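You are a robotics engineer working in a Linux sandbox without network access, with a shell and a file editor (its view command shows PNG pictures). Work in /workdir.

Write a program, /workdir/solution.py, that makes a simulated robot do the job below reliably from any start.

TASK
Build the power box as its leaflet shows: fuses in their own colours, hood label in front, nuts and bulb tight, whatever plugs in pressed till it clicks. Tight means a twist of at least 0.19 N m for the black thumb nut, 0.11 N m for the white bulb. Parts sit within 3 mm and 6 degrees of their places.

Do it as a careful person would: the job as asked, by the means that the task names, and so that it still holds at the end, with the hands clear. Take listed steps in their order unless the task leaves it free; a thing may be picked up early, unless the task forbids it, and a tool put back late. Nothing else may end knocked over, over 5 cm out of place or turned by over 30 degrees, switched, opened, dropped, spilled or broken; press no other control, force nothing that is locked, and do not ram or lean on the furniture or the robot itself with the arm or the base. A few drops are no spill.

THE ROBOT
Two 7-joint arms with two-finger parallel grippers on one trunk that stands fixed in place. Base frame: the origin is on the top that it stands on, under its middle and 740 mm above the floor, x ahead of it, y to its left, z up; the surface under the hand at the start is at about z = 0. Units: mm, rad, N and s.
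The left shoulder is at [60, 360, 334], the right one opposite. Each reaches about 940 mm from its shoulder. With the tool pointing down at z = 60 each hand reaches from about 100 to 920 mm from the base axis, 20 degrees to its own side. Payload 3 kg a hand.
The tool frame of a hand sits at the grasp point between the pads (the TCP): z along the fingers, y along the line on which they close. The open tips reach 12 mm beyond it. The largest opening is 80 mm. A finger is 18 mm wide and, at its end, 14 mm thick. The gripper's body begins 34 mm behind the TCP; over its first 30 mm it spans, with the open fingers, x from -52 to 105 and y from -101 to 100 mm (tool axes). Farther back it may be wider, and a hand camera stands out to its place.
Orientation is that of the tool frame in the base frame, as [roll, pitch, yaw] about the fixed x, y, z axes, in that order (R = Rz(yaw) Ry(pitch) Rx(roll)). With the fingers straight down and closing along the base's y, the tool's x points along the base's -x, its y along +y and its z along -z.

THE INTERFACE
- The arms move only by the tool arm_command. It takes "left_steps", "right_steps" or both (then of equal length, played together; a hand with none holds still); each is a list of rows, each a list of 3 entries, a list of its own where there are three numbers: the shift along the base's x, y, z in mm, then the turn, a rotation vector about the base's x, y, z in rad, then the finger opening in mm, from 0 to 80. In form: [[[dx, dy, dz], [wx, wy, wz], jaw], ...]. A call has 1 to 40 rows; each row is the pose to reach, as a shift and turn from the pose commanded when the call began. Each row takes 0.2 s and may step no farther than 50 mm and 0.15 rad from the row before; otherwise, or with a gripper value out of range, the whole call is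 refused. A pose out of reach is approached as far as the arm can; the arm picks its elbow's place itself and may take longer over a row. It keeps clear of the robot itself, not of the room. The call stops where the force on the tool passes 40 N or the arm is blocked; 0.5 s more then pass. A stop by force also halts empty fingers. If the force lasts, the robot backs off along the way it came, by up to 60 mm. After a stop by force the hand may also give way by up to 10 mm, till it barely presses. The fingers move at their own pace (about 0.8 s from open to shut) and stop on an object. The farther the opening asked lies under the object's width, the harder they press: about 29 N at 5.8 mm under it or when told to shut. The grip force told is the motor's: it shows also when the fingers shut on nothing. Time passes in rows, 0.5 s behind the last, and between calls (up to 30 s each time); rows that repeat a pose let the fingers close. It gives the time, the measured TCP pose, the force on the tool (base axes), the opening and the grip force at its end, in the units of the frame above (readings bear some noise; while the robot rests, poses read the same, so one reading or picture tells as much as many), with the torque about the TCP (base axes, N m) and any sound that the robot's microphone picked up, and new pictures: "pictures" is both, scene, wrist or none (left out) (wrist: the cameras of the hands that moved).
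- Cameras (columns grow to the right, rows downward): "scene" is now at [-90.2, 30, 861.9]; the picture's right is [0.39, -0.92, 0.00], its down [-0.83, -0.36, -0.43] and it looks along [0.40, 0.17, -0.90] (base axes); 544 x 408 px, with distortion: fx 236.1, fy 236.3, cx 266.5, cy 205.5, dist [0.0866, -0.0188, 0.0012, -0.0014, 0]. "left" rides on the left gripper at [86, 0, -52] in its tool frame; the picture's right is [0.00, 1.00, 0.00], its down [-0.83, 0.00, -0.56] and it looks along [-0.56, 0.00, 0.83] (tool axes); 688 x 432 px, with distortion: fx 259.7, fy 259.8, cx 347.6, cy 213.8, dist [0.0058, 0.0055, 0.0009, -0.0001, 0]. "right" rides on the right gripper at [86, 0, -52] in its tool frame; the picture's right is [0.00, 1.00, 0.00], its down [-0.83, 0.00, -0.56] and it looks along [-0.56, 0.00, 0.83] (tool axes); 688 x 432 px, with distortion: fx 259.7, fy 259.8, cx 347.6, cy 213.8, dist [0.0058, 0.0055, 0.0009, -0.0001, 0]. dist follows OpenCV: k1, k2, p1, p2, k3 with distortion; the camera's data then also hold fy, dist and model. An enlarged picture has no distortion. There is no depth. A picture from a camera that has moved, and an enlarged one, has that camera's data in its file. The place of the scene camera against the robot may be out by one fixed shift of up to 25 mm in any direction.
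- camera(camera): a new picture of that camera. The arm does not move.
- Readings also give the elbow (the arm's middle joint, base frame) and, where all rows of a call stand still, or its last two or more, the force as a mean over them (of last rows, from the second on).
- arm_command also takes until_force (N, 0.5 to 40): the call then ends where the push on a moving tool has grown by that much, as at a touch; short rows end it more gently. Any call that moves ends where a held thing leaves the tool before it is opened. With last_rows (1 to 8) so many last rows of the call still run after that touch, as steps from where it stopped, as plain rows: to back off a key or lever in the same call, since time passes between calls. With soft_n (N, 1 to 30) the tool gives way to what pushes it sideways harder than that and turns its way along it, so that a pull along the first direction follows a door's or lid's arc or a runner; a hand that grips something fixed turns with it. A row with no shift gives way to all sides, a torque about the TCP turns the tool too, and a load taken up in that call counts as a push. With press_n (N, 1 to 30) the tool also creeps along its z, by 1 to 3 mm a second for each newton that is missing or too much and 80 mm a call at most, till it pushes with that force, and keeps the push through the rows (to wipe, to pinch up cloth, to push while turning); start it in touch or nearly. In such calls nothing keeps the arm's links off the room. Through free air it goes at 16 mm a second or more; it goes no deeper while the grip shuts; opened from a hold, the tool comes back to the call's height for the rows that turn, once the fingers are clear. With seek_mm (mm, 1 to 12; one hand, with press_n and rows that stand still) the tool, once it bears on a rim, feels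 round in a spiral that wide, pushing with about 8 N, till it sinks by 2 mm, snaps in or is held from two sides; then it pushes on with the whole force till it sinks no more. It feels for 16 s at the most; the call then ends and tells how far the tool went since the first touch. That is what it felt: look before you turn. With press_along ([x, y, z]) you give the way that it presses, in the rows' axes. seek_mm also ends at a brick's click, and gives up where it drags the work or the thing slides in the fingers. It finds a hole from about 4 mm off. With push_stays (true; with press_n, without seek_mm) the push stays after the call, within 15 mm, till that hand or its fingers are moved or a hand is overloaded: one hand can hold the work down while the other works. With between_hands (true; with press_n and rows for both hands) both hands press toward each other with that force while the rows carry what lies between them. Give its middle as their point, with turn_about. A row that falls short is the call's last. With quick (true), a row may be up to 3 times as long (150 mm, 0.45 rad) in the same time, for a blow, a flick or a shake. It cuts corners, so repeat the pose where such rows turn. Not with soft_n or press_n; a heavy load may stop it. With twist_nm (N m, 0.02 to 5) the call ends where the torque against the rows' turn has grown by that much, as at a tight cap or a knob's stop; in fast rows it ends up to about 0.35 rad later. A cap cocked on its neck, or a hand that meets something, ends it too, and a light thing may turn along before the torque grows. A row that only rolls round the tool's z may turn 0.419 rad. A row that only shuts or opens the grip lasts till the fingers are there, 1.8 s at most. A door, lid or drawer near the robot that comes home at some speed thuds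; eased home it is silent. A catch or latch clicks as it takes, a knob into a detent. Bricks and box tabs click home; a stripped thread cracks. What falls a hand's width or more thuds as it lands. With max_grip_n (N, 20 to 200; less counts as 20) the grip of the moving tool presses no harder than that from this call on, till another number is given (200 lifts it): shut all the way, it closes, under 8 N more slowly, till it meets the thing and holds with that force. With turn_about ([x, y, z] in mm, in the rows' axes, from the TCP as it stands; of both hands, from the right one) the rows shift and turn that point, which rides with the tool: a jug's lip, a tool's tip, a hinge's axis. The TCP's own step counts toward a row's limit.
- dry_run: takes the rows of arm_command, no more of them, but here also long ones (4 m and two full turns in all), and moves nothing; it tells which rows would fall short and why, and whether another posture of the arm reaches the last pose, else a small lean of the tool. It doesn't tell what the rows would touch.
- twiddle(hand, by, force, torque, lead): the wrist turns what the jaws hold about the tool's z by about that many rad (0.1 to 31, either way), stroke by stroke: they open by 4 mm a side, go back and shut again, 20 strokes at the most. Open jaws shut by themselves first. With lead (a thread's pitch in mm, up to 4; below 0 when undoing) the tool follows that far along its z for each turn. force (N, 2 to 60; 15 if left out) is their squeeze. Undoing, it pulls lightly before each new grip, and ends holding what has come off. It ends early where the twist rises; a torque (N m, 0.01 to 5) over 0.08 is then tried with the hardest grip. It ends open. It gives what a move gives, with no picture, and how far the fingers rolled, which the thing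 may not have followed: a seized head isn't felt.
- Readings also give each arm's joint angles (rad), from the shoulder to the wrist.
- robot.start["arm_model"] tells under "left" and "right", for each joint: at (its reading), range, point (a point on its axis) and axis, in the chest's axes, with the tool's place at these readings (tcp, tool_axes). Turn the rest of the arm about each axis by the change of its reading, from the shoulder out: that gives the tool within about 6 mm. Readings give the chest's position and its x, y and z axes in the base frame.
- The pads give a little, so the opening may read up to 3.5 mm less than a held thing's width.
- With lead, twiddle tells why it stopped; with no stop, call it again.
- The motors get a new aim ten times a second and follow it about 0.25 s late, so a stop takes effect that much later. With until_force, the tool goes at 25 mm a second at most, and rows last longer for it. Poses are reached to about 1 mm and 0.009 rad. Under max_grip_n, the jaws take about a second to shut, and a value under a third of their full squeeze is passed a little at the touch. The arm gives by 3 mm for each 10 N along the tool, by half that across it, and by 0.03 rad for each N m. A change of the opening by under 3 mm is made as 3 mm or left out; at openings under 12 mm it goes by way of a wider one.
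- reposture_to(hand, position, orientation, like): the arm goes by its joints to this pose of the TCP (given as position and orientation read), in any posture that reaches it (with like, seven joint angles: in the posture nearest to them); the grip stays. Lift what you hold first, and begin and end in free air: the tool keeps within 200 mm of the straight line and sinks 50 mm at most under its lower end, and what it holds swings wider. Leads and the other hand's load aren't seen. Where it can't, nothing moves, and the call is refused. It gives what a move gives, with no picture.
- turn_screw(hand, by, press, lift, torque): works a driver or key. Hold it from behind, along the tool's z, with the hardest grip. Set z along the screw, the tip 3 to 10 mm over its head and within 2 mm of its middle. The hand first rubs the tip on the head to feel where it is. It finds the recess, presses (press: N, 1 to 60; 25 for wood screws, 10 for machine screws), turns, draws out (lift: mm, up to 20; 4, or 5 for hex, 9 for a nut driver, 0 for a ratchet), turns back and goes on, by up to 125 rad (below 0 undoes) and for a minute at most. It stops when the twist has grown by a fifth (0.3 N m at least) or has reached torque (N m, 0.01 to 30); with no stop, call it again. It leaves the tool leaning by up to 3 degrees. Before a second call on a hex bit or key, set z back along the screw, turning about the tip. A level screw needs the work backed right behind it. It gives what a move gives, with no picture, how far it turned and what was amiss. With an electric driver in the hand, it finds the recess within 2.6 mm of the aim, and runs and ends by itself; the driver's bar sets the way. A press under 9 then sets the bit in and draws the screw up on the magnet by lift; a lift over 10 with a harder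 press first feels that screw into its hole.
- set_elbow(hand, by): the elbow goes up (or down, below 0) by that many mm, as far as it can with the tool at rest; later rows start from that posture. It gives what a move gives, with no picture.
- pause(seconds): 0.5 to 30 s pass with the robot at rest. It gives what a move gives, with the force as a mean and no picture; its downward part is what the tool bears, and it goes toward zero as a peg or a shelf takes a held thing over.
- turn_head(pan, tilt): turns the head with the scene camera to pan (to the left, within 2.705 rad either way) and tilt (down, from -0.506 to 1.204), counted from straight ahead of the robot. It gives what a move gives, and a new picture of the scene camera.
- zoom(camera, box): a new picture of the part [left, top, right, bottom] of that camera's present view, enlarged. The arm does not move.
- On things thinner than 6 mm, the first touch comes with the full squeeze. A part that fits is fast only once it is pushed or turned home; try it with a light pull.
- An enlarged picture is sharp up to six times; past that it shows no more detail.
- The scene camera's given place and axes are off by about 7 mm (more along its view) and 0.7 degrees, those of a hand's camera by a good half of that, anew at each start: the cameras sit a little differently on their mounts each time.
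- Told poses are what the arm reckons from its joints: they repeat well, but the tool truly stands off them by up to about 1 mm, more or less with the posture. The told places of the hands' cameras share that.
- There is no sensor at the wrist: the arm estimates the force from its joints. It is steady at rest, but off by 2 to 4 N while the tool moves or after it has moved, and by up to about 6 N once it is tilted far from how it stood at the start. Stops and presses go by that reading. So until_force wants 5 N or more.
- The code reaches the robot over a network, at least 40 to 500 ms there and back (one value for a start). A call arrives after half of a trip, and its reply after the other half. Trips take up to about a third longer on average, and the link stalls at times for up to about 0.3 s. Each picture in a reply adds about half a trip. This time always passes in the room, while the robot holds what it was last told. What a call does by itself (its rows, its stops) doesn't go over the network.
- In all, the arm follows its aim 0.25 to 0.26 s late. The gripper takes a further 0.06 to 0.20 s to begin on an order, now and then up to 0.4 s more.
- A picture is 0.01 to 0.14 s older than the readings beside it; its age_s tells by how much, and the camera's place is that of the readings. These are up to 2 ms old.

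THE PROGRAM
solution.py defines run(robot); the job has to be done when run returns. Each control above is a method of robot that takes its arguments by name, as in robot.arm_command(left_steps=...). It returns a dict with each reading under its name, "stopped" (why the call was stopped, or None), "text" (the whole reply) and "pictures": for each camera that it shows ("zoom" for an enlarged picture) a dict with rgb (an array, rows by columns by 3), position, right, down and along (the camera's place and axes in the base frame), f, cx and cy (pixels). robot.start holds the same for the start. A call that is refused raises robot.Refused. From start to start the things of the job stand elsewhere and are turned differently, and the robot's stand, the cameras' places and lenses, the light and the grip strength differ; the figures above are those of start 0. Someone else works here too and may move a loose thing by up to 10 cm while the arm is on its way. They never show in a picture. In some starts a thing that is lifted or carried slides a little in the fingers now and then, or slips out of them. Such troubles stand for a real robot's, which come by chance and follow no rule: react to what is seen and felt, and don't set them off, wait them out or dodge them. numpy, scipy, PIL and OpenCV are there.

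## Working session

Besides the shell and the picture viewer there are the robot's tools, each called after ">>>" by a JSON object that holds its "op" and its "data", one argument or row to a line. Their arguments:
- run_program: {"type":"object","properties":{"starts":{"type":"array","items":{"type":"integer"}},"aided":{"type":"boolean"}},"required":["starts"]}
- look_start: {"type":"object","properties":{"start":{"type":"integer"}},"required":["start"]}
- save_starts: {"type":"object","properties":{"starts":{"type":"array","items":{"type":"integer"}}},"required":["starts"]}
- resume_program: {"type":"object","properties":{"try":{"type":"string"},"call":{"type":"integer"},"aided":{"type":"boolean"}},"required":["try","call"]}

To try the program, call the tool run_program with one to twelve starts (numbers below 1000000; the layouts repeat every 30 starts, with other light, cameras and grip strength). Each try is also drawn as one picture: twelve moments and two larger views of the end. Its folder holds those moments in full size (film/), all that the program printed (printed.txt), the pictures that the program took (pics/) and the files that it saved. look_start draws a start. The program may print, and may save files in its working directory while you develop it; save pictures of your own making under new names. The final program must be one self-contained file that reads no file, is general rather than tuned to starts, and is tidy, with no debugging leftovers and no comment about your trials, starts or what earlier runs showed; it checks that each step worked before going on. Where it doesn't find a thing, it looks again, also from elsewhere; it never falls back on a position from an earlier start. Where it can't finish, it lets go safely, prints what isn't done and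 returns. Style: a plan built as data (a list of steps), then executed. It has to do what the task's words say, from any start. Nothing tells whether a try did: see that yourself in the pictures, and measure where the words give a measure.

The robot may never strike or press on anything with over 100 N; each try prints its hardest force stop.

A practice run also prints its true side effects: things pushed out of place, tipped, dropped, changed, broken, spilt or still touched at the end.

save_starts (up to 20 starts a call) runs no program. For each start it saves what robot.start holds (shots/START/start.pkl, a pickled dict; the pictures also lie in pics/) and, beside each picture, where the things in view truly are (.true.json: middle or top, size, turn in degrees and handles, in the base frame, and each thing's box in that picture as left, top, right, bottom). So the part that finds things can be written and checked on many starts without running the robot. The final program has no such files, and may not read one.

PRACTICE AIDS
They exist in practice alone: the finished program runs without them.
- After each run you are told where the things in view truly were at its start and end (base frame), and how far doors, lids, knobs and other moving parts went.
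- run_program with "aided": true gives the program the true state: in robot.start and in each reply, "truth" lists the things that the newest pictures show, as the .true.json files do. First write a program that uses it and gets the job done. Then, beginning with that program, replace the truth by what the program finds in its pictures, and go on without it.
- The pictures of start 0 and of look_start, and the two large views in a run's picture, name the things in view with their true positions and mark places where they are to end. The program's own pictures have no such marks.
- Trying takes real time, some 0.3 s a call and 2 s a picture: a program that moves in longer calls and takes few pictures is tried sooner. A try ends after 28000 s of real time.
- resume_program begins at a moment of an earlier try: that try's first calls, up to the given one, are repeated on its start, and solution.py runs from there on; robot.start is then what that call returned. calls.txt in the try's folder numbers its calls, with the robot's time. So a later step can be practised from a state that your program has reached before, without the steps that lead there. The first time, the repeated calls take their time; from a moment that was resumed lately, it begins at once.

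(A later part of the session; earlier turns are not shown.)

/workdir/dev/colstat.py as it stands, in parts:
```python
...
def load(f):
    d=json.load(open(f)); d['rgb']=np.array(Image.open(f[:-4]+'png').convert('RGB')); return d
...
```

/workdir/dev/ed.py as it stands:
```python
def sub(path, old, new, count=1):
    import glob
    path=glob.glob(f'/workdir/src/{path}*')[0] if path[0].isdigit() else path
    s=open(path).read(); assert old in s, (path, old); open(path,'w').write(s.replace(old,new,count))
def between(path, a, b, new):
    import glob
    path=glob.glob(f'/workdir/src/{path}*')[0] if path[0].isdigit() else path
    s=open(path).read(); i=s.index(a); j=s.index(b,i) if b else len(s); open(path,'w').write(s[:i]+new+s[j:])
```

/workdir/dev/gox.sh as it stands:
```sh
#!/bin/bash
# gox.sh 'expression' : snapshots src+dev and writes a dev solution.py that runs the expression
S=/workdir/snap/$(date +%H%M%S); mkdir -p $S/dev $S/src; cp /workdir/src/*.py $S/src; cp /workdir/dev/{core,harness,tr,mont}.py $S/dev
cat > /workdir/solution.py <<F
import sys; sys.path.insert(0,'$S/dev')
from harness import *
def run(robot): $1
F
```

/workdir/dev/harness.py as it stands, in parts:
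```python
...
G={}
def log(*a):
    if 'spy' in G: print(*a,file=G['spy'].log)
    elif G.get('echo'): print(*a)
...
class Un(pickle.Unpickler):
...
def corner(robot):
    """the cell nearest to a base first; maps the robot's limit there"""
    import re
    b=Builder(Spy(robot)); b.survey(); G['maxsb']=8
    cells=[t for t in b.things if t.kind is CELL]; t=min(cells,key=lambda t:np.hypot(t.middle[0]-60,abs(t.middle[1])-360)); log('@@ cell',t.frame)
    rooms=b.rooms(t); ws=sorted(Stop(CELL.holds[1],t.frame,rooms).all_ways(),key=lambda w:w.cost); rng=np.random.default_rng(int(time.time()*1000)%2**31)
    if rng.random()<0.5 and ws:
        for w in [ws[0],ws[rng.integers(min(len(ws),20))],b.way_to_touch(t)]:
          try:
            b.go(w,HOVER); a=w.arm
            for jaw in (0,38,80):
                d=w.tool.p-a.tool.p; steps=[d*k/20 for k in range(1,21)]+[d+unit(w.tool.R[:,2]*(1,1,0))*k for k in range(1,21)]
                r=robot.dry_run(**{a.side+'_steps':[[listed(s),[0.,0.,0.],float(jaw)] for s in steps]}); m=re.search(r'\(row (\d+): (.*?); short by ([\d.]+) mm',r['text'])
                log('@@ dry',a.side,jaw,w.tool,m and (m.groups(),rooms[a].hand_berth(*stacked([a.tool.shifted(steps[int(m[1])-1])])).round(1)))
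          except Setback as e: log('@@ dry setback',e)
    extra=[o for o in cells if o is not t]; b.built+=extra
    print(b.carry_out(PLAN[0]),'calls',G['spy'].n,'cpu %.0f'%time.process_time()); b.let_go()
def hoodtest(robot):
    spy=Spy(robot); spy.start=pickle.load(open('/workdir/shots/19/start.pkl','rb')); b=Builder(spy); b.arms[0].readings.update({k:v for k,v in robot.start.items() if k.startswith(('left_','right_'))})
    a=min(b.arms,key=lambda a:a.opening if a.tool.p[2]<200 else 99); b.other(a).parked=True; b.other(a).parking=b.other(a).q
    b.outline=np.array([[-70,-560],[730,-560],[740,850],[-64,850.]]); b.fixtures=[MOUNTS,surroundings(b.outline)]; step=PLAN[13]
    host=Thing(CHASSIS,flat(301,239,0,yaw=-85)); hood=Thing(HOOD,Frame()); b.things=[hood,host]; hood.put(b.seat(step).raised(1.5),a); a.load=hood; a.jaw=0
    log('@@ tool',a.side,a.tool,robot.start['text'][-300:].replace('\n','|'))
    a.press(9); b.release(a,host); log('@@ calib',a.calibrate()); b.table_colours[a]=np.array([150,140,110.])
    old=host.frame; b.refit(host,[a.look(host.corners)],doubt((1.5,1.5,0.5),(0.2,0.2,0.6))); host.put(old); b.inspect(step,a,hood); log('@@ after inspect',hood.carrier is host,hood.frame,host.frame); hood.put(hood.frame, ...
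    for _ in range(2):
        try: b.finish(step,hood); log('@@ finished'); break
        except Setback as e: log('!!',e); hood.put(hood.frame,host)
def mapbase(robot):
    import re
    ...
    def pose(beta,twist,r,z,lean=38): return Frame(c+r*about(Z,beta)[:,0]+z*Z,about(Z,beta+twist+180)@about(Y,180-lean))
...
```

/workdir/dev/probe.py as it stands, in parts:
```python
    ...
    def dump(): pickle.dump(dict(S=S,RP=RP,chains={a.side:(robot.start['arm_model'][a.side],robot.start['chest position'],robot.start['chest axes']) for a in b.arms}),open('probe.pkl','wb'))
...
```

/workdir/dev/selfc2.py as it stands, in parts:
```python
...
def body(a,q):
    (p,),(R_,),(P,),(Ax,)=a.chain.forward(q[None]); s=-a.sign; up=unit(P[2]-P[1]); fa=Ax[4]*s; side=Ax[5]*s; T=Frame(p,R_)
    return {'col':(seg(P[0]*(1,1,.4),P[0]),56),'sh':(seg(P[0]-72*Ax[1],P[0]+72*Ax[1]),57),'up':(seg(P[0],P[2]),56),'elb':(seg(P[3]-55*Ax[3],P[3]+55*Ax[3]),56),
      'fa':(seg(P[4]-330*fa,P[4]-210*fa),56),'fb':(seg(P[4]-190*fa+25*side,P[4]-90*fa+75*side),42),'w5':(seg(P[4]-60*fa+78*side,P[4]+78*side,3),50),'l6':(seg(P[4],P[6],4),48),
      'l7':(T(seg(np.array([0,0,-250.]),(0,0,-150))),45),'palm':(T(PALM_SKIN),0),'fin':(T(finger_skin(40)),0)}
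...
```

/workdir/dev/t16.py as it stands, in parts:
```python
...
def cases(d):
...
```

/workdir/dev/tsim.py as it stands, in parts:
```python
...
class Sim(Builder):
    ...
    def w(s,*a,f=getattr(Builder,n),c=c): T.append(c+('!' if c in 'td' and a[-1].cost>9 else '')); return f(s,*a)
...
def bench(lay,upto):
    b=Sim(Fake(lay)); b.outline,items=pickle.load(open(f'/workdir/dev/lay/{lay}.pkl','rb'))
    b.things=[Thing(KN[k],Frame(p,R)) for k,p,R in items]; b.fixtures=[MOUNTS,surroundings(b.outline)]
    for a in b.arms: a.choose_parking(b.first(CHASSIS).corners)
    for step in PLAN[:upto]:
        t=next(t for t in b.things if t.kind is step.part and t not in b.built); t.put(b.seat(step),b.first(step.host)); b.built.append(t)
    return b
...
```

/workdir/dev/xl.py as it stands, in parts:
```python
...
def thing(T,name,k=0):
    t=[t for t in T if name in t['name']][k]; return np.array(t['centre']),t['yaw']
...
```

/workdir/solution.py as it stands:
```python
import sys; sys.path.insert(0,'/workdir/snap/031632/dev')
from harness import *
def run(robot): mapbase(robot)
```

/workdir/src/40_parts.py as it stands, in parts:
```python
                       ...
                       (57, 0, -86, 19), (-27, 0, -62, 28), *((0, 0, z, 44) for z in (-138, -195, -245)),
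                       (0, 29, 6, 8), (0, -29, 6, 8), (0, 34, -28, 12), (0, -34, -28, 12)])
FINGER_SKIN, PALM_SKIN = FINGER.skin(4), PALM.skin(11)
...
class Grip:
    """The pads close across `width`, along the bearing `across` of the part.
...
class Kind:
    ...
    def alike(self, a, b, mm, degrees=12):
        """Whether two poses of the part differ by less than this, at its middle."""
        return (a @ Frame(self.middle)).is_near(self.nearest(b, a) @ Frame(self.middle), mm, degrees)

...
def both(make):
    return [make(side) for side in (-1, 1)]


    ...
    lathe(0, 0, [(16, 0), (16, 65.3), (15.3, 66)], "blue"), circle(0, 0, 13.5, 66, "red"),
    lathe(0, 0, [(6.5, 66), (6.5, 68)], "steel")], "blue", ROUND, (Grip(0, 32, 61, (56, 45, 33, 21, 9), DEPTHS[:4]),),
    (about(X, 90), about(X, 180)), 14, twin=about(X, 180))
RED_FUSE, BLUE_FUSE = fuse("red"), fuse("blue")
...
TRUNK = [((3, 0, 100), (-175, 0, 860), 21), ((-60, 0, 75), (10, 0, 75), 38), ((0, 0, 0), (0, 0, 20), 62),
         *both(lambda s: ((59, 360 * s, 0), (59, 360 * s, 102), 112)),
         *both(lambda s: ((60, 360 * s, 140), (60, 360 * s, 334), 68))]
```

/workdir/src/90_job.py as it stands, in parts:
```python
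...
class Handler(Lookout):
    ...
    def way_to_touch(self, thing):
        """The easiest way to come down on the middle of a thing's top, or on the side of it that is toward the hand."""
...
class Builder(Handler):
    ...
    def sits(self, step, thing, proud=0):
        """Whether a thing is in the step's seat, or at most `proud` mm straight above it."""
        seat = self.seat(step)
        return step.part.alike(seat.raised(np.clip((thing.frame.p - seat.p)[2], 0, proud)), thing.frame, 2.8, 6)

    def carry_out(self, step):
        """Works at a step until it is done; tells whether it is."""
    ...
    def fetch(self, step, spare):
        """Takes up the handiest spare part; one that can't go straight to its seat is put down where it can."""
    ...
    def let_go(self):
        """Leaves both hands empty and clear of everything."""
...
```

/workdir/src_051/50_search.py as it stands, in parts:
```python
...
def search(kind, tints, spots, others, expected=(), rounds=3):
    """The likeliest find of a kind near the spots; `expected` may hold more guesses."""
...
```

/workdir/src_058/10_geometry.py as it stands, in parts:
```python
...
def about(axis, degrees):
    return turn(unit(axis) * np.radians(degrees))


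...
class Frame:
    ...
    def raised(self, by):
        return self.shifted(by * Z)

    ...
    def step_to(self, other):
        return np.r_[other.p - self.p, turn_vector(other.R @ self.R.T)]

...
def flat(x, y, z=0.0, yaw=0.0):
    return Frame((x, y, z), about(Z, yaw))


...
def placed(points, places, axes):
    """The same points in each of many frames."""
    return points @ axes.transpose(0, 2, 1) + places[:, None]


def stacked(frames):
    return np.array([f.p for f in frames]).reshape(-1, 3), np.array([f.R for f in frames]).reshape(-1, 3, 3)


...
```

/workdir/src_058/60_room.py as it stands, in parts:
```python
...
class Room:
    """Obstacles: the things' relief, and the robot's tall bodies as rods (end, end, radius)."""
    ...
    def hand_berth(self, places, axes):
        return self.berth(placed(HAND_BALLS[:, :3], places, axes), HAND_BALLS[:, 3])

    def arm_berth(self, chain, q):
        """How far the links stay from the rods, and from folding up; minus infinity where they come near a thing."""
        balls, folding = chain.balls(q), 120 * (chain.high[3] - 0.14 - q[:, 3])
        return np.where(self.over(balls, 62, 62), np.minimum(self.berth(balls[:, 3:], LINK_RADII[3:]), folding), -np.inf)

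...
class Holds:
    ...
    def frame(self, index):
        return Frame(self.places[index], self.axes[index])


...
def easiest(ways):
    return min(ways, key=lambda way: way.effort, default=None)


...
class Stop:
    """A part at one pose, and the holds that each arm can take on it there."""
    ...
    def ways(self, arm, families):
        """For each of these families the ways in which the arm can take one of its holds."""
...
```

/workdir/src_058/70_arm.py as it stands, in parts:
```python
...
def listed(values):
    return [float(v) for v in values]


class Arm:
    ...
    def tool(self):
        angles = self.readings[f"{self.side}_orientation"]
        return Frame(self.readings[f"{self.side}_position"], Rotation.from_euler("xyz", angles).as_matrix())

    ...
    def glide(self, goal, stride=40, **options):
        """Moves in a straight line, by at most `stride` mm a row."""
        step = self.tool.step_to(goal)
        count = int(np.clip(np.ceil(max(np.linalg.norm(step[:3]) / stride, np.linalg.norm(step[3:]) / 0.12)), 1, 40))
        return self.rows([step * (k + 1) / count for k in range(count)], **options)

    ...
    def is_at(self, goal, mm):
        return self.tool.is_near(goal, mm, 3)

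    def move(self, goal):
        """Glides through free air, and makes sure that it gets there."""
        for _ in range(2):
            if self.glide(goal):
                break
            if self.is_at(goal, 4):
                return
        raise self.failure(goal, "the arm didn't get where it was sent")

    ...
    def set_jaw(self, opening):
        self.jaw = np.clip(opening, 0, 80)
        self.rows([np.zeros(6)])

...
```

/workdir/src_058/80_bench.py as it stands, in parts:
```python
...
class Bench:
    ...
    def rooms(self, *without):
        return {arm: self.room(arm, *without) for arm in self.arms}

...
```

>>> {"op": "run_program", "data": {
  "starts": [13]
}}

```text
start 13: the program ran to its end; ended at 48 s after 96 calls; force stops 0; side effects: none; picture: runs/065_start13/film.png
truly, at the start (base frame, mm): power box chassis middle [267.0, 141.0, 51.0], turned -92.0 degrees; large blue cell middle [21.0, -250.0, 34.0], turned 138.0 degrees; large blue cell middle [303.0, -117.0, 34.0], turned 64.0 degrees; large blue cell middle [31.0, 140.0, 34.0], turned -77.0 degrees; large blue cell middle [98.0, -4.0, 34.0], turned 17.0 degrees; large blue cell middle [483.0, -206.0, 34.0], turned 141.0 degrees; large blue cell middle [117.0, 62.0, 34.0], turned -131.0 degrees; contact plate middle [413.0, 263.0, 9.0], turned -87.0 degrees; red fuse middle [400.0, -30.0, 25.0], turned -88.0 degrees; blue fuse middle [402.0, -90.0, 25.0], turned -88.0 degrees; yellow relay middle [129.0, -182.0, 20.0], turned 58.0 degrees; charger board middle [406.0, -198.0, 34.0], turned -88.0 degrees; black thumb nut middle [376.0, 124.0, 8.0], turned -95.0 degrees; black thumb nut middle [460.0, 56.0, 8.0], turned -80.0 degrees; orange hood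 middle [457.0, 488.0, 68.0], turned -174.0 degrees; red isolator plug middle [485.0, -273.0, 21.0], turned -115.0 degrees
truly, at the end (base frame, mm): power box chassis middle [267.0, 141.0, 51.0], turned -92.0 degrees; large blue cell middle [303.0, -117.0, 34.0], turned 64.0 degrees; large blue cell middle [31.0, 140.0, 34.0], turned -77.0 degrees; large blue cell middle [483.0, -206.0, 34.0], turned 141.0 degrees; large blue cell middle [117.0, 62.0, 34.0], turned -131.0 degrees; contact plate middle [413.0, 263.0, 9.0], turned -87.0 degrees; blue fuse middle [402.0, -90.0, 25.0], turned -88.0 degrees; charger board middle [406.0, -198.0, 34.0], turned -88.0 degrees; black thumb nut middle [460.0, 56.0, 8.0], turned -80.0 degrees; orange hood middle [457.0, 488.0, 68.0], turned -174.0 degrees; red isolator plug middle [485.0, -273.0, 21.0], turned -115.0 degrees; wooden bulb holder middle [255.0, -270.0, 11.0], turned -90.0 degrees; wooden fuse holder middle [404.0, -140.0, 10.0], turned -88.0 degrees
```

```bash
cd /workdir; grep "@@" runs/065_*/log.txt | sed "s/  */ /g; s/'3', 's body', //g; s/[(),']//g"
```

```text
@@ setback the other arm cant make room
@@ setback the other arm cant make room
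@@ 90 0 38 [15 117.0 35 117.0 55 117.0 75 117.0 95 117.0 115 117.0 135 117.0]
@@ 97 0 38 [15 116.0 35 116.0 55 116.0 75 116.0 95 116.0 115 116.0 135 116.0]
@@ 105 0 38 [15 116.0 35 124.0 55 125.0 75 125.0 95 125.0 115 125.0 135 116.0]
@@ 105 -15 38 [15 118.0 35 120.0 55 121.0 75 121.0 95 121.0 115 121.0 135 122.0]
@@ 105 15 38 [15 2 s body 96.0 35 2 s body 76.0 55 132.0 75 132.0 95 132.0 115 132.0 135 118.0]
@@ 112 0 38 [15 125.0 35 133.0 55 134.0 75 134.0 95 134.0 115 134.0 135 114.0]
@@ 120 0 38 [15 1 s body 75.0 35 1 s body 75.0 55 1 s body 75.0 75 1 s body 75.0 95 1 s body 75.0 115 1 s body 75.0 135 1 s body 75.0]
@@ 105 0 53 [15 1 s body 85.0 35 1 s body 85.0 55 1 s body 85.0 75 1 s body 85.0 95 1 s body 85.0 115 1 s body 85.0 135 1 s body 85.0]
@@ 105 0 23 [15 133.0 35 133.0 55 132.0 75 132.0 95 124.0 115 124.0 135 3 er arm 120.0]
@@ 105 0 30 [15 125.0 35 125.0 55 125.0 75 125.0 95 125.0 115 125.0 135 115.0]
@@ 105 0 45 [15 1 s body 73.0 35 1 s body 73.0 55 1 s body 73.0 75 1 s body 73.0 95 1 s body 73.0 115 1 s body 73.0 135 1 s body 73.0]
@@ real 90 119.10037783315381 [ 58.7 -240.9 115.2] [ 90. 37.9 179.9]
@@ real 105 125.56727280625314 [ 27.3 -238.5 114.6] [105. 38.3 179.9]
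```

```bash
cd /workdir; python - <<'E'
import sys; sys.path.insert(0,'dev')
from ed import *
between('dev/harness.py',"    for _ in range(4):\n        try: b.go(easiest(b.ways(a,[pose(90",None,'''    for b0,cases in ((90,[(90,0,38),(80,0,38),(100,0,38),(100,-10,38),(108,-18,38),(108,-18,23),(108,-18,30),(108,-18,45),(108,-3,38),(108,-33,38),(115,-25,38),(90,0,23),(90,15,38),(90,-15,38)]),(55,[(70,0,38),(60,0,38),(50,0,38),(40,0,38),(50,15,38),(50,-15,38),(50,0,23)]),(20,[(30,0,38),(15,0,38),(0,0,38),(15,0,23)])):
      for _ in range(4):
        try: b.go(easiest(b.ways(a,[pose(b0,0,175,170)],0,38).values())); break
        except Setback as e: pass
      for jaw in (38,0,60):
        a.set_jaw(jaw)
        for beta,twist,lean in cases if jaw==38 else cases[:1]+cases[4:5]:
          res=[]
          for z in (60,115):
            steps=[a.tool.step_to(pose(beta,twist,*p,lean)) for p in [(148,z)]+[(148-1.5*k,z) for k in range(1,40)]]
            r=robot.dry_run(left_steps=[[listed(s[:3]),listed(s[3:]),float(jaw)] for s in steps]); m=re.search(r'\\(row (\\d+): (.*?); short by ([\\d.]+) mm',r['text'])
            lim=m and 148-1.5*(int(m[1])-1)+float(m[3]); res.append((z,m and (m[2][-4:],lim)))
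            if m and int(m[1])>2: f=pose(beta,twist,lim,z,lean); out.append((f.p,f.R,m[2],jaw))
          log('@@ jaw',jaw,beta,twist,lean,res)
    pickle.dump(out,open('map.pkl','wb'))
''')
E
dev/gox.sh "mapbase(robot)"
```

```text
(no output)
```

>>> {"op": "run_program", "data": {
  "starts": [13]
}}

```text
start 13: the program ran to its end; ended at 62 s after 96 calls; force stops 0; side effects: none; picture: runs/066_start13/film.png
truly, at the start (base frame, mm): power box chassis middle [267.0, 141.0, 51.0], turned -92.0 degrees; large blue cell middle [21.0, -250.0, 34.0], turned 138.0 degrees; large blue cell middle [303.0, -117.0, 34.0], turned 64.0 degrees; large blue cell middle [31.0, 140.0, 34.0], turned -77.0 degrees; large blue cell middle [98.0, -4.0, 34.0], turned 17.0 degrees; large blue cell middle [483.0, -206.0, 34.0], turned 141.0 degrees; large blue cell middle [117.0, 62.0, 34.0], turned -131.0 degrees; contact plate middle [413.0, 263.0, 9.0], turned -87.0 degrees; red fuse middle [400.0, -30.0, 25.0], turned -88.0 degrees; blue fuse middle [402.0, -90.0, 25.0], turned -88.0 degrees; yellow relay middle [129.0, -182.0, 20.0], turned 58.0 degrees; charger board middle [406.0, -198.0, 34.0], turned -88.0 degrees; black thumb nut middle [376.0, 124.0, 8.0], turned -95.0 degrees; black thumb nut middle [460.0, 56.0, 8.0], turned -80.0 degrees; orange hood middle [457.0, 488.0, 68.0], turned -174.0 degrees; red isolator plug middle [485.0, -273.0, 21.0], turned -115.0 degrees
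truly, at the end (base frame, mm): power box chassis middle [267.0, 141.0, 51.0], turned -92.0 degrees; large blue cell middle [21.0, -250.0, 34.0], turned 138.0 degrees; large blue cell middle [303.0, -117.0, 34.0], turned 64.0 degrees; large blue cell middle [31.0, 140.0, 34.0], turned -77.0 degrees; large blue cell middle [98.0, -4.0, 34.0], turned 17.0 degrees; large blue cell middle [483.0, -206.0, 34.0], turned 141.0 degrees; large blue cell middle [117.0, 62.0, 34.0], turned -131.0 degrees; contact plate middle [413.0, 263.0, 9.0], turned -87.0 degrees; red fuse middle [400.0, -30.0, 25.0], turned -88.0 degrees; blue fuse middle [402.0, -90.0, 25.0], turned -88.0 degrees; yellow relay middle [129.0, -182.0, 20.0], turned 58.0 degrees; charger board middle [406.0, -198.0, 34.0], turned -88.0 degrees; black thumb nut middle [376.0, 124.0, 8.0], turned -95.0 degrees; black thumb nut middle [460.0, 56.0, 8.0], turned -80.0 degrees; orange hood middle [457.0, 488.0, 68.0], turned -174.0 degrees; white bulb middle [223.0, -170.0, 33.0], turned 137.0 degrees
```

```bash
cd /workdir; grep "@@" runs/066_*/log.txt | sed "s/  */ /g; s/'body', //g; s/[(),']//g; s/@@ //"
```

```text
jaw 38 90 0 38 [60 116.5 115 116.5]
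jaw 38 80 0 38 [60 117.5 115 117.5]
jaw 38 100 0 38 [60 119.0 115 119.0]
jaw 38 100 -10 38 [60 119.0 115 119.0]
jaw 38 108 -18 38 [60 122.5 115 122.5]
jaw 38 108 -18 23 [60 135.0 115 121.0]
jaw 38 108 -18 30 [60 127.0 115 122.0]
jaw 38 108 -18 45 [60 123.5 115 123.5]
jaw 38 108 -3 38 [60 127.0 115 127.0]
jaw 38 108 -33 38 [60 130.0 115 130.0]
jaw 38 115 -25 38 [60 125.5 115 125.5]
jaw 38 90 0 23 [60 133.0 115 115.0]
jaw 38 90 15 38 [60 119.5 115 119.5]
jaw 38 90 -15 38 [60 123.5 115 123.5]
jaw 0 90 0 38 [60 117.5 115 117.5]
jaw 0 108 -18 38 [60 119.0 115 119.0]
jaw 60 90 0 38 [60 116.0 115 114.5]
jaw 60 108 -18 38 [60 123.5 115 123.5]
jaw 38 70 0 38 [60 117.5 115 117.5]
jaw 38 60 0 38 [60 118.0 115 118.0]
jaw 38 50 0 38 [60 118.0 115 117.5]
jaw 38 40 0 38 [60 118.0 115 117.5]
jaw 38 50 15 38 [60 123.5 115 123.5]
jaw 38 50 -15 38 [60 123.5 115 123.5]
jaw 38 50 0 23 [60 135.5 115 116.0]
jaw 0 70 0 38 [60 119.0 115 119.0]
jaw 0 50 15 38 [60 122.0 115 122.0]
jaw 60 70 0 38 [60 117.5 115 115.0]
jaw 60 50 15 38 [60 123.5 115 123.5]
jaw 38 30 0 38 [60 119.0 115 118.0]
jaw 38 15 0 38 [60 117.5 115 117.5]
jaw 38 0 0 38 [60 116.0 115  arm 116.0]
jaw 38 15 0 23 [60 134.5 115 116.0]
jaw 0 30 0 38 [60 119.5 115 119.5]
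jaw 60 30 0 38 [60 119.0 115 116.0]
```

```bash
cd /workdir/dev; cat > t25.py <<'E'
from harness import *
from scipy.optimize import least_squares
M=[m for m in pickle.load(open('/workdir/runs/066_start13/map.pkl','rb')) if 'body' in m[2]]
P=np.array([m[0] for m in M]); R=np.array([m[1] for m in M]); J=np.array([m[3] for m in M]); use=J==38
S=[s for s in pickle.load(open('selfc3.pkl','rb')) if s['ok'] and ("robot's body" in s['why'] or s['why']=='free')]
SP=np.array([s['tool'][0] for s in S]); SR=np.array([s['tool'][1] for s in S]); free=np.array([s['why']=='free' for s in S])
near=np.hypot(SP[:,0]-59,abs(SP[:,1])-360)<260
def berth(p,P,R):
    x0,r0,z0,x1,r1,z1,fy,fz=p
    B=HAND_BALLS.astype(float).copy(); B[-4:-2,1]=fy,-fy; B[-4:-2,2]=fz
    rods=TRUNK[:3]+TRUNK[5:]+[r for s in (-1,1) for r in (((x0,360*s,0),(x0,360*s,z0),r0),((x1,360*s,0),(x1,360*s,z1),r1))]
    return Room(None,rods).berth(placed(B[:,:3],P,R),B[:,3])
old=(59,112,102,59,10,10,29,6); p0=np.array([59,110,102,-10,98,102,26,6.])
r=least_squares(lambda p:np.r_[berth(p,P[use],R[use]),(p-p0)*.03],p0,loss='soft_l1'); print(r.x.round(1))
for p in (old,r.x,r.x.round()):
    print(berth(p,P[use],R[use]).round(0).astype(int)); b=berth(p,SP,SR)
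    print('  jaw0',berth(p,P[J==0],R[J==0]).round(0),'\n  old blocked',np.sort(b[near&~free&(b<25)]).round(0),'free',np.sort(b[near&free])[:5].round())
E
python t25.py
```

```text
[ 61.3 106.8 102.2  -2.8 103.3 106.6  23.6   5.8]
[-5 -3 -4 -2 -2 -1 -6 -6 -7 -7 -3 -7 -3 -6 -6 -6  5  5 -7 -6 -7 -7 -5 -3 -8 -8 -4 -4 -4 -2 -3 -2 -3 -2 -3 -2 -4 -4 -4 -4 -3 -2 -2 -2 -4 -2 -5 -4 -2]
  jaw0 [ -4.  -2. -10. -10.  -2.  -1.  -6.  -6.  -2.  -0.] 
  old blocked [-16. -14. -13. -12. -12. -11. -11. -10. -10. -10.  -9.  -9.  -9.  -9.  -8.  -8.  -8.  -8.  -8.  -8.  -8.  -7.  -7.  -7.  -6.  -6.  -5.  -5.  -5.  -4.  -4.  -4.  -4.
  -4.  -3.  -3.  -3.  -3.  -3.  -3.  -2.  -2.  -2.  -2.  -2.  -2.  -1.  -1.  -1.  -1.  -0.  -0.   0.   0.   0.   0.   1.   1.   1.   1.   2.   2.   2.   2.   3.   3.
   3.   3.   3.   3.   4.   4.   4.   4.   4.   4.   5.   5.   5.   5.   5.   5.   5.   5.   5.   5.   5.   6.   6.   7.   7.   7.   7.   7.   7.   8.   8.   9.   9.
  10.] free [-6. -4. -3. -2. -2.]
[ 0  0  1  1  0  0 -1 -1 -1  0  0 -1  1  0  0  0  0  0  1  1  0  0  0  0 -2 -2  1  1  0  1  1  1  0  0  0  0  0  0 -1  0  1  0  1  0 -1  0 -2 -1 -1]
  jaw0 [ 1.  1. -4. -4.  2.  2. -1. -1.  1.  2.] 
  old blocked [-12. -10.  -8.  -8.  -8.  -8.  -7.  -7.  -7.  -6.  -6.  -6.  -5.  -5.  -5.  -5.  -4.  -4.  -4.  -4.  -4.  -3.  -3.  -2.  -2.  -2.  -2.  -2.  -1.  -1.  -1.  -0.  -0.
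  -0.  -0.  -0.   0.   0.   0.   1.   1.   1.   1.   1.   2.   2.   2.   2.   3.   4.   4.   4.   4.   4.   5.   5.   5.   5.   5.   5.   6.   6.   6.   6.   6.   7.
   7.   7.   7.   8.   8.   8.   8.   8.   8.   9.   9.   9.   9.   9.   9.   9.   9.   9.   9.   9.   9.  10.  10.  10.  10.  10.  10.  12.  12.  12.  12.  12.  13.
  13.] free [-1. -1. -1.  0.  0.]
[ 0  0  1  1  0  0 -1 -1 -1 -1  0 -1  1 -1 -1  0  0  0  1  1 -1  0  0  0 -3 -2  1  1  0  1  0  1  0  0  0  0  0  0 -1  0  1  0  1  0 -1  0 -2 -1 -1]
  jaw0 [ 1.  1. -5. -4.  2.  2. -2. -1.  1.  2.] 
  old blocked [-12. -10.  -8.  -8.  -8.  -8.  -7.  -7.  -7.  -6.  -6.  -6.  -5.  -5.  -5.  -4.  -4.  -4.  -4.  -4.  -4.  -3.  -3.  -2.  -2.  -2.  -2.  -1.  -1.  -1.  -1.  -1.  -0.
  -0.  -0.   0.   0.   1.   1.   1.   1.   1.   2.   2.   2.   2.   2.   3.   4.   4.   4.   4.   4.   4.   5.   5.   5.   5.   5.   6.   6.   6.   6.   6.   6.   7.
   7.   7.   8.   8.   8.   8.   8.   8.   9.   9.   9.   9.   9.   9.   9.   9.   9.   9.   9.  10.  10.  10.  10.  10.  10.  10.  10.  11.  12.  12.  12.  12.  13.
  14.] free [-1. -1. -1.  1.  1.]
```

```bash
cd /workdir; python - <<'E'
import sys; sys.path.insert(0,'dev')
from ed import *
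sub('40','(Grip(0, 32, 61, (56, 45, 33, 21, 9), DEPTHS[:4]),),\n    (about(X, 90), about(X, 180)), 14, twin=about(X, 180))','\n    (Grip(0, 32, 61, (56, 45, 33, 21, 9), (0, 4)), Grip(0, 32, 57, (50,), (9, 13, 15))),\n    (about(X, 90), about(X, 180)), 14, twin=about(X, 180))')
sub('40','"blue", ROUND, \n','"blue", ROUND,\n')
sub('40','(0, 29, 6, 8), (0, -29, 6, 8)','(0, 24, 6, 3), (0, -24, 6, 3)')
sub('40','''         *both(lambda s: ((59, 360 * s, 0), (59, 360 * s, 102), 112)),
''','''         *both(lambda s: ((61, 360 * s, 0), (61, 360 * s, 102), 112)),
         *both(lambda s: ((-3, 360 * s, 0), (-3, 360 * s, 106), 108)),
''')
sub('70','''        for _ in range(2):
            if self.glide(goal):
                break
            if self.is_at(goal, 4):''','''        for stride in (40, 40, 2):
            if self.glide(goal, stride):
                break
            if self.is_at(goal, 4):''')
sub('70','"""Glides through free air, and makes sure that it gets there."""','"""Glides through free air, and makes sure that it gets there; short rows get nearest to the robot\'s own body."""')
sub('90','''        """Whether a thing is in the step's seat, or at most `proud` mm straight above it."""
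        seat = self.seat(step)
        return step.part.alike(seat.raised(np.clip((thing.frame.p - seat.p)[2], 0, proud)), thing.frame, 2.8, 6)''','''        """Whether a thing is in the step's seat, or at most `proud` mm straight above it; it may seem to be a little under it."""
        seat = self.seat(step)
        return step.part.alike(seat.raised(np.clip((thing.frame.p - seat.p)[2], -2, proud)), thing.frame, 2.8, 6)''')
between('dev/harness.py',"    rooms=b.rooms(t); ws=sorted(Stop(CELL","def hoodtest",'''    b.built+=[o for o in cells if o is not t]; G['maxsb']=10**6; core.MOVES_PER_STEP=9
    print(b.carry_out(PLAN[0]),'calls',G['spy'].n,'cpu %.0f'%time.process_time()); b.let_go()
''')
E
cd dev; cat > t24.py <<'E'
from tsim import *
for xy in ((21,-250),(21.6,-253),(24,-248.5),(20.4,-252)):
  b=bench(13,5); step=PLAN[5]
  t=[t for t in b.things if t.kind is CELL and t not in b.built][0]; t.put(flat(*xy,0)); rooms=b.rooms(t)
  def show(s,t,w): print(xy,w.arm.side,round(w.cost,1),w.tool,rooms[w.arm].hand_berth(*stacked([w.tool,w.tool.raised(50)])).round(1),rooms[w.arm].arm_berth(w.arm.chain,w.q[None]).round(),time.process_time()); raise StopIteration
  Sim.take=show; Sim.free=lambda s,t:show(s,t,s.way_to_touch(t))
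  try: b.fetch(step,[t])
  except StopIteration: pass
E
python t24.py
```

```text
(21, -250) left 10.5 [  21.  -239.4   60.6] [ 90.  45. 180.] [2.5 2.5] [60.] 11.856843696
(21.6, -253) left 14.1 [  21.6 -242.4   60.6] [ 90.  45. 180.] [-0.6 -0.5] [61.] 24.631056542
(24, -248.5) left 9.5 [  24.  -237.9   60.6] [ 90.  45. 180.] [3.6 3.7] [61.] 35.348953253
(20.4, -252) left 12.4 [  20.4 -241.4   60.6] [ 90.  45. 180.] [0.6 0.6] [60.] 47.434828243
```

```bash
cd /workdir; cat dev/gox.sh; cat dev/build.sh; sed -n '/^def corner/,/^def /p' dev/harness.py; ls src; wc -l src/*.py
```

```text
#!/bin/bash
# gox.sh 'expression' : snapshots src+dev and writes a dev solution.py that runs the expression
S=/workdir/snap/$(date +%H%M%S); mkdir -p $S/dev $S/src; cp /workdir/src/*.py $S/src; cp /workdir/dev/{core,harness,tr,mont}.py $S/dev
cat > /workdir/solution.py <<F
import sys; sys.path.insert(0,'$S/dev')
from harness import *
def run(robot): $1
F
#!/bin/bash
cat /workdir/src/*.py > /workdir/solution.py && python -m pyflakes /workdir/solution.py 2>/dev/null; python -c "import ast;ast.parse(open('/workdir/solution.py').read())" && wc /workdir/solution.py
def corner(robot):
    """the cell nearest to a base first; maps the robot's limit there"""
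    import re
    b=Builder(Spy(robot)); b.survey(); G['maxsb']=8
    cells=[t for t in b.things if t.kind is CELL]; t=min(cells,key=lambda t:np.hypot(t.middle[0]-60,abs(t.middle[1])-360)); log('@@ cell',t.frame)
    b.built+=[o for o in cells if o is not t]; G['maxsb']=10**6; core.MOVES_PER_STEP=9
    print(b.carry_out(PLAN[0]),'calls',G['spy'].n,'cpu %.0f'%time.process_time()); b.let_go()
def hoodtest(robot):
10_geometry.py
20_view.py
30_kinematics.py
40_parts.py
50_search.py
60_room.py
70_arm.py
80_bench.py
85_lookout.py
90_job.py
   252 src/10_geometry.py
   185 src/20_view.py
    94 src/30_kinematics.py
   237 src/40_parts.py
   288 src/50_search.py
   393 src/60_room.py
   270 src/70_arm.py
   148 src/80_bench.py
   173 src/85_lookout.py
   562 src/90_job.py
  2602 total
```

```bash
cd /workdir; awk 'length>140' src/*.py | head; dev/gox.sh "corner(robot)"; cat solution.py
```

```text
import sys; sys.path.insert(0,'/workdir/snap/032237/dev')
from harness import *
def run(robot): corner(robot)
```

>>> {"op": "run_program", "data": {
  "starts": [13,43,73,103]
}}

```text
start 13: the program ran to its end; ended at 102 s after 74 calls; force stops 0; side effects: none; picture: runs/067_start13/film.png
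truly, at the start (base frame, mm): power box chassis middle [267.0, 141.0, 51.0], turned -92.0 degrees; large blue cell middle [21.0, -250.0, 34.0], turned 138.0 degrees; large blue cell middle [303.0, -117.0, 34.0], turned 64.0 degrees; large blue cell middle [31.0, 140.0, 34.0], turned -77.0 degrees; large blue cell middle [98.0, -4.0, 34.0], turned 17.0 degrees; large blue cell middle [483.0, -206.0, 34.0], turned 141.0 degrees; large blue cell middle [117.0, 62.0, 34.0], turned -131.0 degrees; contact plate middle [413.0, 263.0, 9.0], turned -87.0 degrees; red fuse middle [400.0, -30.0, 25.0], turned -88.0 degrees; blue fuse middle [402.0, -90.0, 25.0], turned -88.0 degrees; yellow relay middle [129.0, -182.0, 20.0], turned 58.0 degrees; charger board middle [406.0, -198.0, 34.0], turned -88.0 degrees; black thumb nut middle [376.0, 124.0, 8.0], turned -95.0 degrees; black thumb nut middle [460.0, 56.0, 8.0], turned -80.0 degrees; orange hood middle [457.0, 488.0, 68.0], turned -174.0 degrees; red isolator plug middle [485.0, -273.0, 21.0], turned -115.0 degrees
truly, at the end (base frame, mm): power box chassis middle [267.0, 141.0, 51.0], turned -92.0 degrees; large blue cell middle [244.0, 221.0, 48.0], turned -17.0 degrees; large blue cell middle [303.0, -117.0, 34.0], turned 64.0 degrees; large blue cell middle [31.0, 140.0, 34.0], turned -77.0 degrees; large blue cell middle [98.0, -4.0, 34.0], turned 17.0 degrees; large blue cell middle [483.0, -206.0, 34.0], turned 141.0 degrees; large blue cell middle [117.0, 62.0, 34.0], turned -131.0 degrees; contact plate middle [413.0, 263.0, 9.0], turned -87.0 degrees; red fuse middle [400.0, -30.0, 25.0], turned -88.0 degrees; blue fuse middle [402.0, -90.0, 25.0], turned -88.0 degrees; yellow relay middle [129.0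, -182.0, 20.0], turned 58.0 degrees; charger board middle [406.0, -198.0, 34.0], turned -88.0 degrees; black thumb nut middle [460.0, 56.0, 8.0], turned -80.0 degrees; orange hood middle [457.0, 488.0, 68.0], turned -174.0 degrees; red isolator plug middle [485.0, -273.0, 21.0], turned -115.0 degrees; white bulb middle [223.0, -170.0, 33.0], turned 137.0 degrees
True calls 71 cpu 44

start 43: the program ran to its end; ended at 195 s after 125 calls; force stops 0; side effects: none; picture: runs/067_start43/film.png
truly, at the start (base frame, mm): power box chassis middle [267.0, 141.0, 51.0], turned -92.0 degrees; large blue cell middle [21.0, -250.0, 34.0], turned 138.0 degrees; large blue cell middle [303.0, -117.0, 34.0], turned 64.0 degrees; large blue cell middle [31.0, 140.0, 34.0], turned -77.0 degrees; large blue cell middle [98.0, -4.0, 34.0], turned 17.0 degrees; large blue cell middle [483.0, -206.0, 34.0], turned 141.0 degrees; large blue cell middle [117.0, 62.0, 34.0], turned -131.0 degrees; contact plate middle [413.0, 263.0, 9.0], turned -87.0 degrees; red fuse middle [400.0, -30.0, 25.0], turned -88.0 degrees; blue fuse middle [402.0, -90.0, 25.0], turned -88.0 degrees; yellow relay middle [129.0, -182.0, 20.0], turned 58.0 degrees; charger board middle [406.0, -198.0, 34.0], turned -88.0 degrees; black thumb nut middle [376.0, 124.0, 8.0], turned -95.0 degrees; black thumb nut middle [460.0, 56.0, 8.0], turned -80.0 degrees; orange hood middle [457.0, 488.0, 68.0], turned -174.0 degrees; red isolator plug middle [485.0, -273.0, 21.0], turned -115.0 degrees
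truly, at the end (base frame, mm): power box chassis middle [267.0, 141.0, 51.0], turned -92.0 degrees; large blue cell middle [243.0, 222.0, 48.0], turned 155.0 degrees; large blue cell middle [303.0, -117.0, 34.0], turned 64.0 degrees; large blue cell middle [31.0, 140.0, 34.0], turned -77.0 degrees; large blue cell middle [98.0, -4.0, 34.0], turned 17.0 degrees; large blue cell middle [483.0, -206.0, 34.0], turned 141.0 degrees; large blue cell middle [117.0, 62.0, 34.0], turned -131.0 degrees; contact plate middle [413.0, 263.0, 9.0], turned -87.0 degrees; red fuse middle [400.0, -30.0, 25.0], turned -88.0 degrees; blue fuse middle [402.0, -90.0, 25.0], turned -88.0 degrees; yellow relay middle [129.0, -182.0, 20.0], turned 58.0 degrees; charger board middle [406.0, -198.0, 34.0], turned -88.0 degrees; black thumb nut middle [376.0, 124.0, 8.0], turned -95.0 degrees; black thumb nut middle [460.0, 56.0, 8.0], turned -80.0 degrees; orange hood middle [457.0, 488.0, 68.0], turned -174.0 degrees; red isolator plug middle [485.0, -273.0, 21.0], turned -115.0 degrees
True calls 124 cpu 65

start 73: the program ran to its end; ended at 115 s after 70 calls; force stops 0; side effects: none; picture: runs/067_start73/film.png
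truly, at the start (base frame, mm): power box chassis middle [267.0, 141.0, 51.0], turned -92.0 degrees; large blue cell middle [21.0, -250.0, 34.0], turned 138.0 degrees; large blue cell middle [303.0, -117.0, 34.0], turned 64.0 degrees; large blue cell middle [31.0, 140.0, 34.0], turned -77.0 degrees; large blue cell middle [98.0, -4.0, 34.0], turned 17.0 degrees; large blue cell middle [483.0, -206.0, 34.0], turned 141.0 degrees; large blue cell middle [117.0, 62.0, 34.0], turned -131.0 degrees; contact plate middle [413.0, 263.0, 9.0], turned -87.0 degrees; red fuse middle [400.0, -30.0, 25.0], turned -88.0 degrees; blue fuse middle [402.0, -90.0, 25.0], turned -88.0 degrees; yellow relay middle [129.0, -182.0, 20.0], turned 58.0 degrees; charger board middle [406.0, -198.0, 34.0], turned -88.0 degrees; black thumb nut middle [376.0, 124.0, 8.0], turned -95.0 degrees; black thumb nut middle [460.0, 56.0, 8.0], turned -80.0 degrees; orange hood middle [457.0, 488.0, 68.0], turned -174.0 degrees; red isolator plug middle [485.0, -273.0, 21.0], turned -115.0 degrees
truly, at the end (base frame, mm): power box chassis middle [267.0, 141.0, 51.0], turned -92.0 degrees; large blue cell middle [244.0, 221.0, 48.0], turned -21.0 degrees; large blue cell middle [303.0, -117.0, 34.0], turned 64.0 degrees; large blue cell middle [31.0, 140.0, 34.0], turned -77.0 degrees; large blue cell middle [98.0, -4.0, 34.0], turned 17.0 degrees; large blue cell middle [483.0, -206.0, 34.0], turned 141.0 degrees; large blue cell middle [117.0, 62.0, 34.0], turned -131.0 degrees; red fuse middle [400.0, -30.0, 25.0], turned -88.0 degrees; blue fuse middle [402.0, -90.0, 25.0], turned -88.0 degrees; yellow relay middle [129.0, -182.0, 20.0], turned 58.0 degrees; charger board middle [406.0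, -198.0, 34.0], turned -88.0 degrees; black thumb nut middle [460.0, 56.0, 8.0], turned -80.0 degrees; orange hood middle [457.0, 488.0, 68.0], turned -174.0 degrees; red isolator plug middle [485.0, -273.0, 21.0], turned -115.0 degrees; white bulb middle [223.0, -170.0, 33.0], turned 137.0 degrees; power box leaflet middle [613.0, 102.0, 133.0], turned -91.0 degrees
True calls 69 cpu 41

start 103: the program ran to its end; ended at 105 s after 74 calls; force stops 0; side effects: none; picture: runs/067_start103/film.png
truly, at the start (base frame, mm): power box chassis middle [267.0, 141.0, 51.0], turned -92.0 degrees; large blue cell middle [21.0, -250.0, 34.0], turned 138.0 degrees; large blue cell middle [303.0, -117.0, 34.0], turned 64.0 degrees; large blue cell middle [31.0, 140.0, 34.0], turned -77.0 degrees; large blue cell middle [98.0, -4.0, 34.0], turned 17.0 degrees; large blue cell middle [483.0, -206.0, 34.0], turned 141.0 degrees; large blue cell middle [117.0, 62.0, 34.0], turned -131.0 degrees; contact plate middle [413.0, 263.0, 9.0], turned -87.0 degrees; red fuse middle [400.0, -30.0, 25.0], turned -88.0 degrees; blue fuse middle [402.0, -90.0, 25.0], turned -88.0 degrees; yellow relay middle [129.0, -182.0, 20.0], turned 58.0 degrees; charger board middle [406.0, -198.0, 34.0], turned -88.0 degrees; black thumb nut middle [376.0, 124.0, 8.0], turned -95.0 degrees; black thumb nut middle [460.0, 56.0, 8.0], turned -80.0 degrees; orange hood middle [457.0, 488.0, 68.0], turned -174.0 degrees; red isolator plug middle [485.0, -273.0, 21.0], turned -115.0 degrees
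truly, at the end (base frame, mm): power box chassis middle [267.0, 141.0, 51.0], turned -92.0 degrees; large blue cell middle [244.0, 221.0, 48.0], turned -21.0 degrees; large blue cell middle [303.0, -117.0, 34.0], turned 64.0 degrees; large blue cell middle [31.0, 140.0, 34.0], turned -77.0 degrees; large blue cell middle [98.0, -4.0, 34.0], turned 17.0 degrees; large blue cell middle [483.0, -206.0, 34.0], turned 141.0 degrees; large blue cell middle [117.0, 62.0, 34.0], turned -131.0 degrees; contact plate middle [413.0, 263.0, 9.0], turned -87.0 degrees; red fuse middle [400.0, -30.0, 25.0], turned -88.0 degrees; blue fuse middle [402.0, -90.0, 25.0], turned -88.0 degrees; yellow relay middle [129.0, -182.0, 20.0], turned 58.0 degrees; charger board middle [406.0, -198.0, 34.0], turned -88.0 degrees; black thumb nut middle [460.0, 56.0, 8.0], turned -80.0 degrees; orange hood middle [457.0, 488.0, 68.0], turned -174.0 degrees; red isolator plug middle [485.0, -273.0, 21.0], turned -115.0 degrees; white bulb middle [223.0, -170.0, 33.0], turned 137.0 degrees
True calls 72 cpu 41
```

```bash
cd /workdir; grep -E "^--|!!|short" runs/067_start43/log.txt | cut -c1-170 | head -30; echo; grep -E "^--|!!|short" runs/067_start13/log.txt | cut -c1-170 | head; dev/build.sh; grep -n "MOVES_PER_STEP" solution.py
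```

```text
-- find_again  charger board [ 409. -200.    6.] [87.6  2.9  0.6] cpu 31
-- relocate charger board [ 409. -200.    6.] [87.6  2.9  0.6] cpu 31
-- take cell [  21.3 -252.    -0.2] [-123.6   -0.6    0.1] left cost 14.1 jaw 38 [  22.1 -242.2   61.6] [  86.6   38.1 -179.7] cpu 44
57 arm_co l 1x(-0.9 -0.9 -27.3 r0.7 j38) -> t 93.2 21.0 -242.1 109.0 F -2.6 1.0 1.8 w 37.5 0.1 left hand out of reach, approached as far as the arm can: row 1 (row 1: the
58 arm_co l 1x(-0.0 -0.6 -25.3 r0.7 j38) -> t 94.0 21.0 -242.0 109.0 F -2.7 1.0 1.9 w 37.5 0.0 left hand out of reach, approached as far as the arm can: row 1 (row 1: the
59 arm_co l 13x(-0.0 -0.7 -25.3 r0.7 j38) -> t 95.0 21.0 -242.0 109.0 F -2.6 0.8 2.1 w 37.5 0.1 left hand out of reach, approached as far as the arm can: row 2 (row 2: th
!! SETBACK the arm didn't get where it was sent
-- shift cell [  20.6 -251.9   -0.2] [-123.6    0.     0.1]
-- take cell [  20.6 -251.9   -0.2] [-123.6    0.     0.1] right cost 16.1 jaw 38 [  21.2 -240.    58.9] [ -93.8  -52.5 -179.8] cpu 60
-- set_down right cost 0.4 jaw 37 [415.1  62.   59.1] [ -91.   -52.5 -178.7] cpu 62
-- take cell [412.9  50.6  -0.1] [-120.    0.    0.] right cost 0.0 jaw 38 [412.9  50.6  60.9] [-165.    0. -180.] cpu 62
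-- deliver  cell [413.   49.   50.1] [-120.9   -0.     0.1] cpu 64

-- take cell [  20.8 -252.7   -0.2] [-73.2  -0.6  -0.3] left cost 11.5 jaw 38 [  20.7 -242.9   61.6] [  91.9   38.2 -179.8] cpu 42
-- deliver  cell [  21.8 -251.7   50.4] [-72.6   0.3  -0.1] cpu 43
  2602  15589 132400 /workdir/solution.py
2343:MOVES_PER_STEP = 40
2367:        while moves < MOVES_PER_STEP:
```

```bash
cd /workdir; cp solution.py dev/solution_068.py; rm -rf src_068; cp -r src src_068; grep -n "open(\|import " solution.py
```

```text
3:import itertools
4:from contextlib import suppress
5:from dataclasses import dataclass, field
6:from functools import cache, cached_property
8:import cv2
9:import numpy as np
10:from scipy import ndimage
11:from scipy.spatial.transform import Rotation
1248:    def first_open(side, level):
1253:    steps = sorted({(first_open(0, level), first_open(1, level)) for level in range(0, 480, 30)})
```

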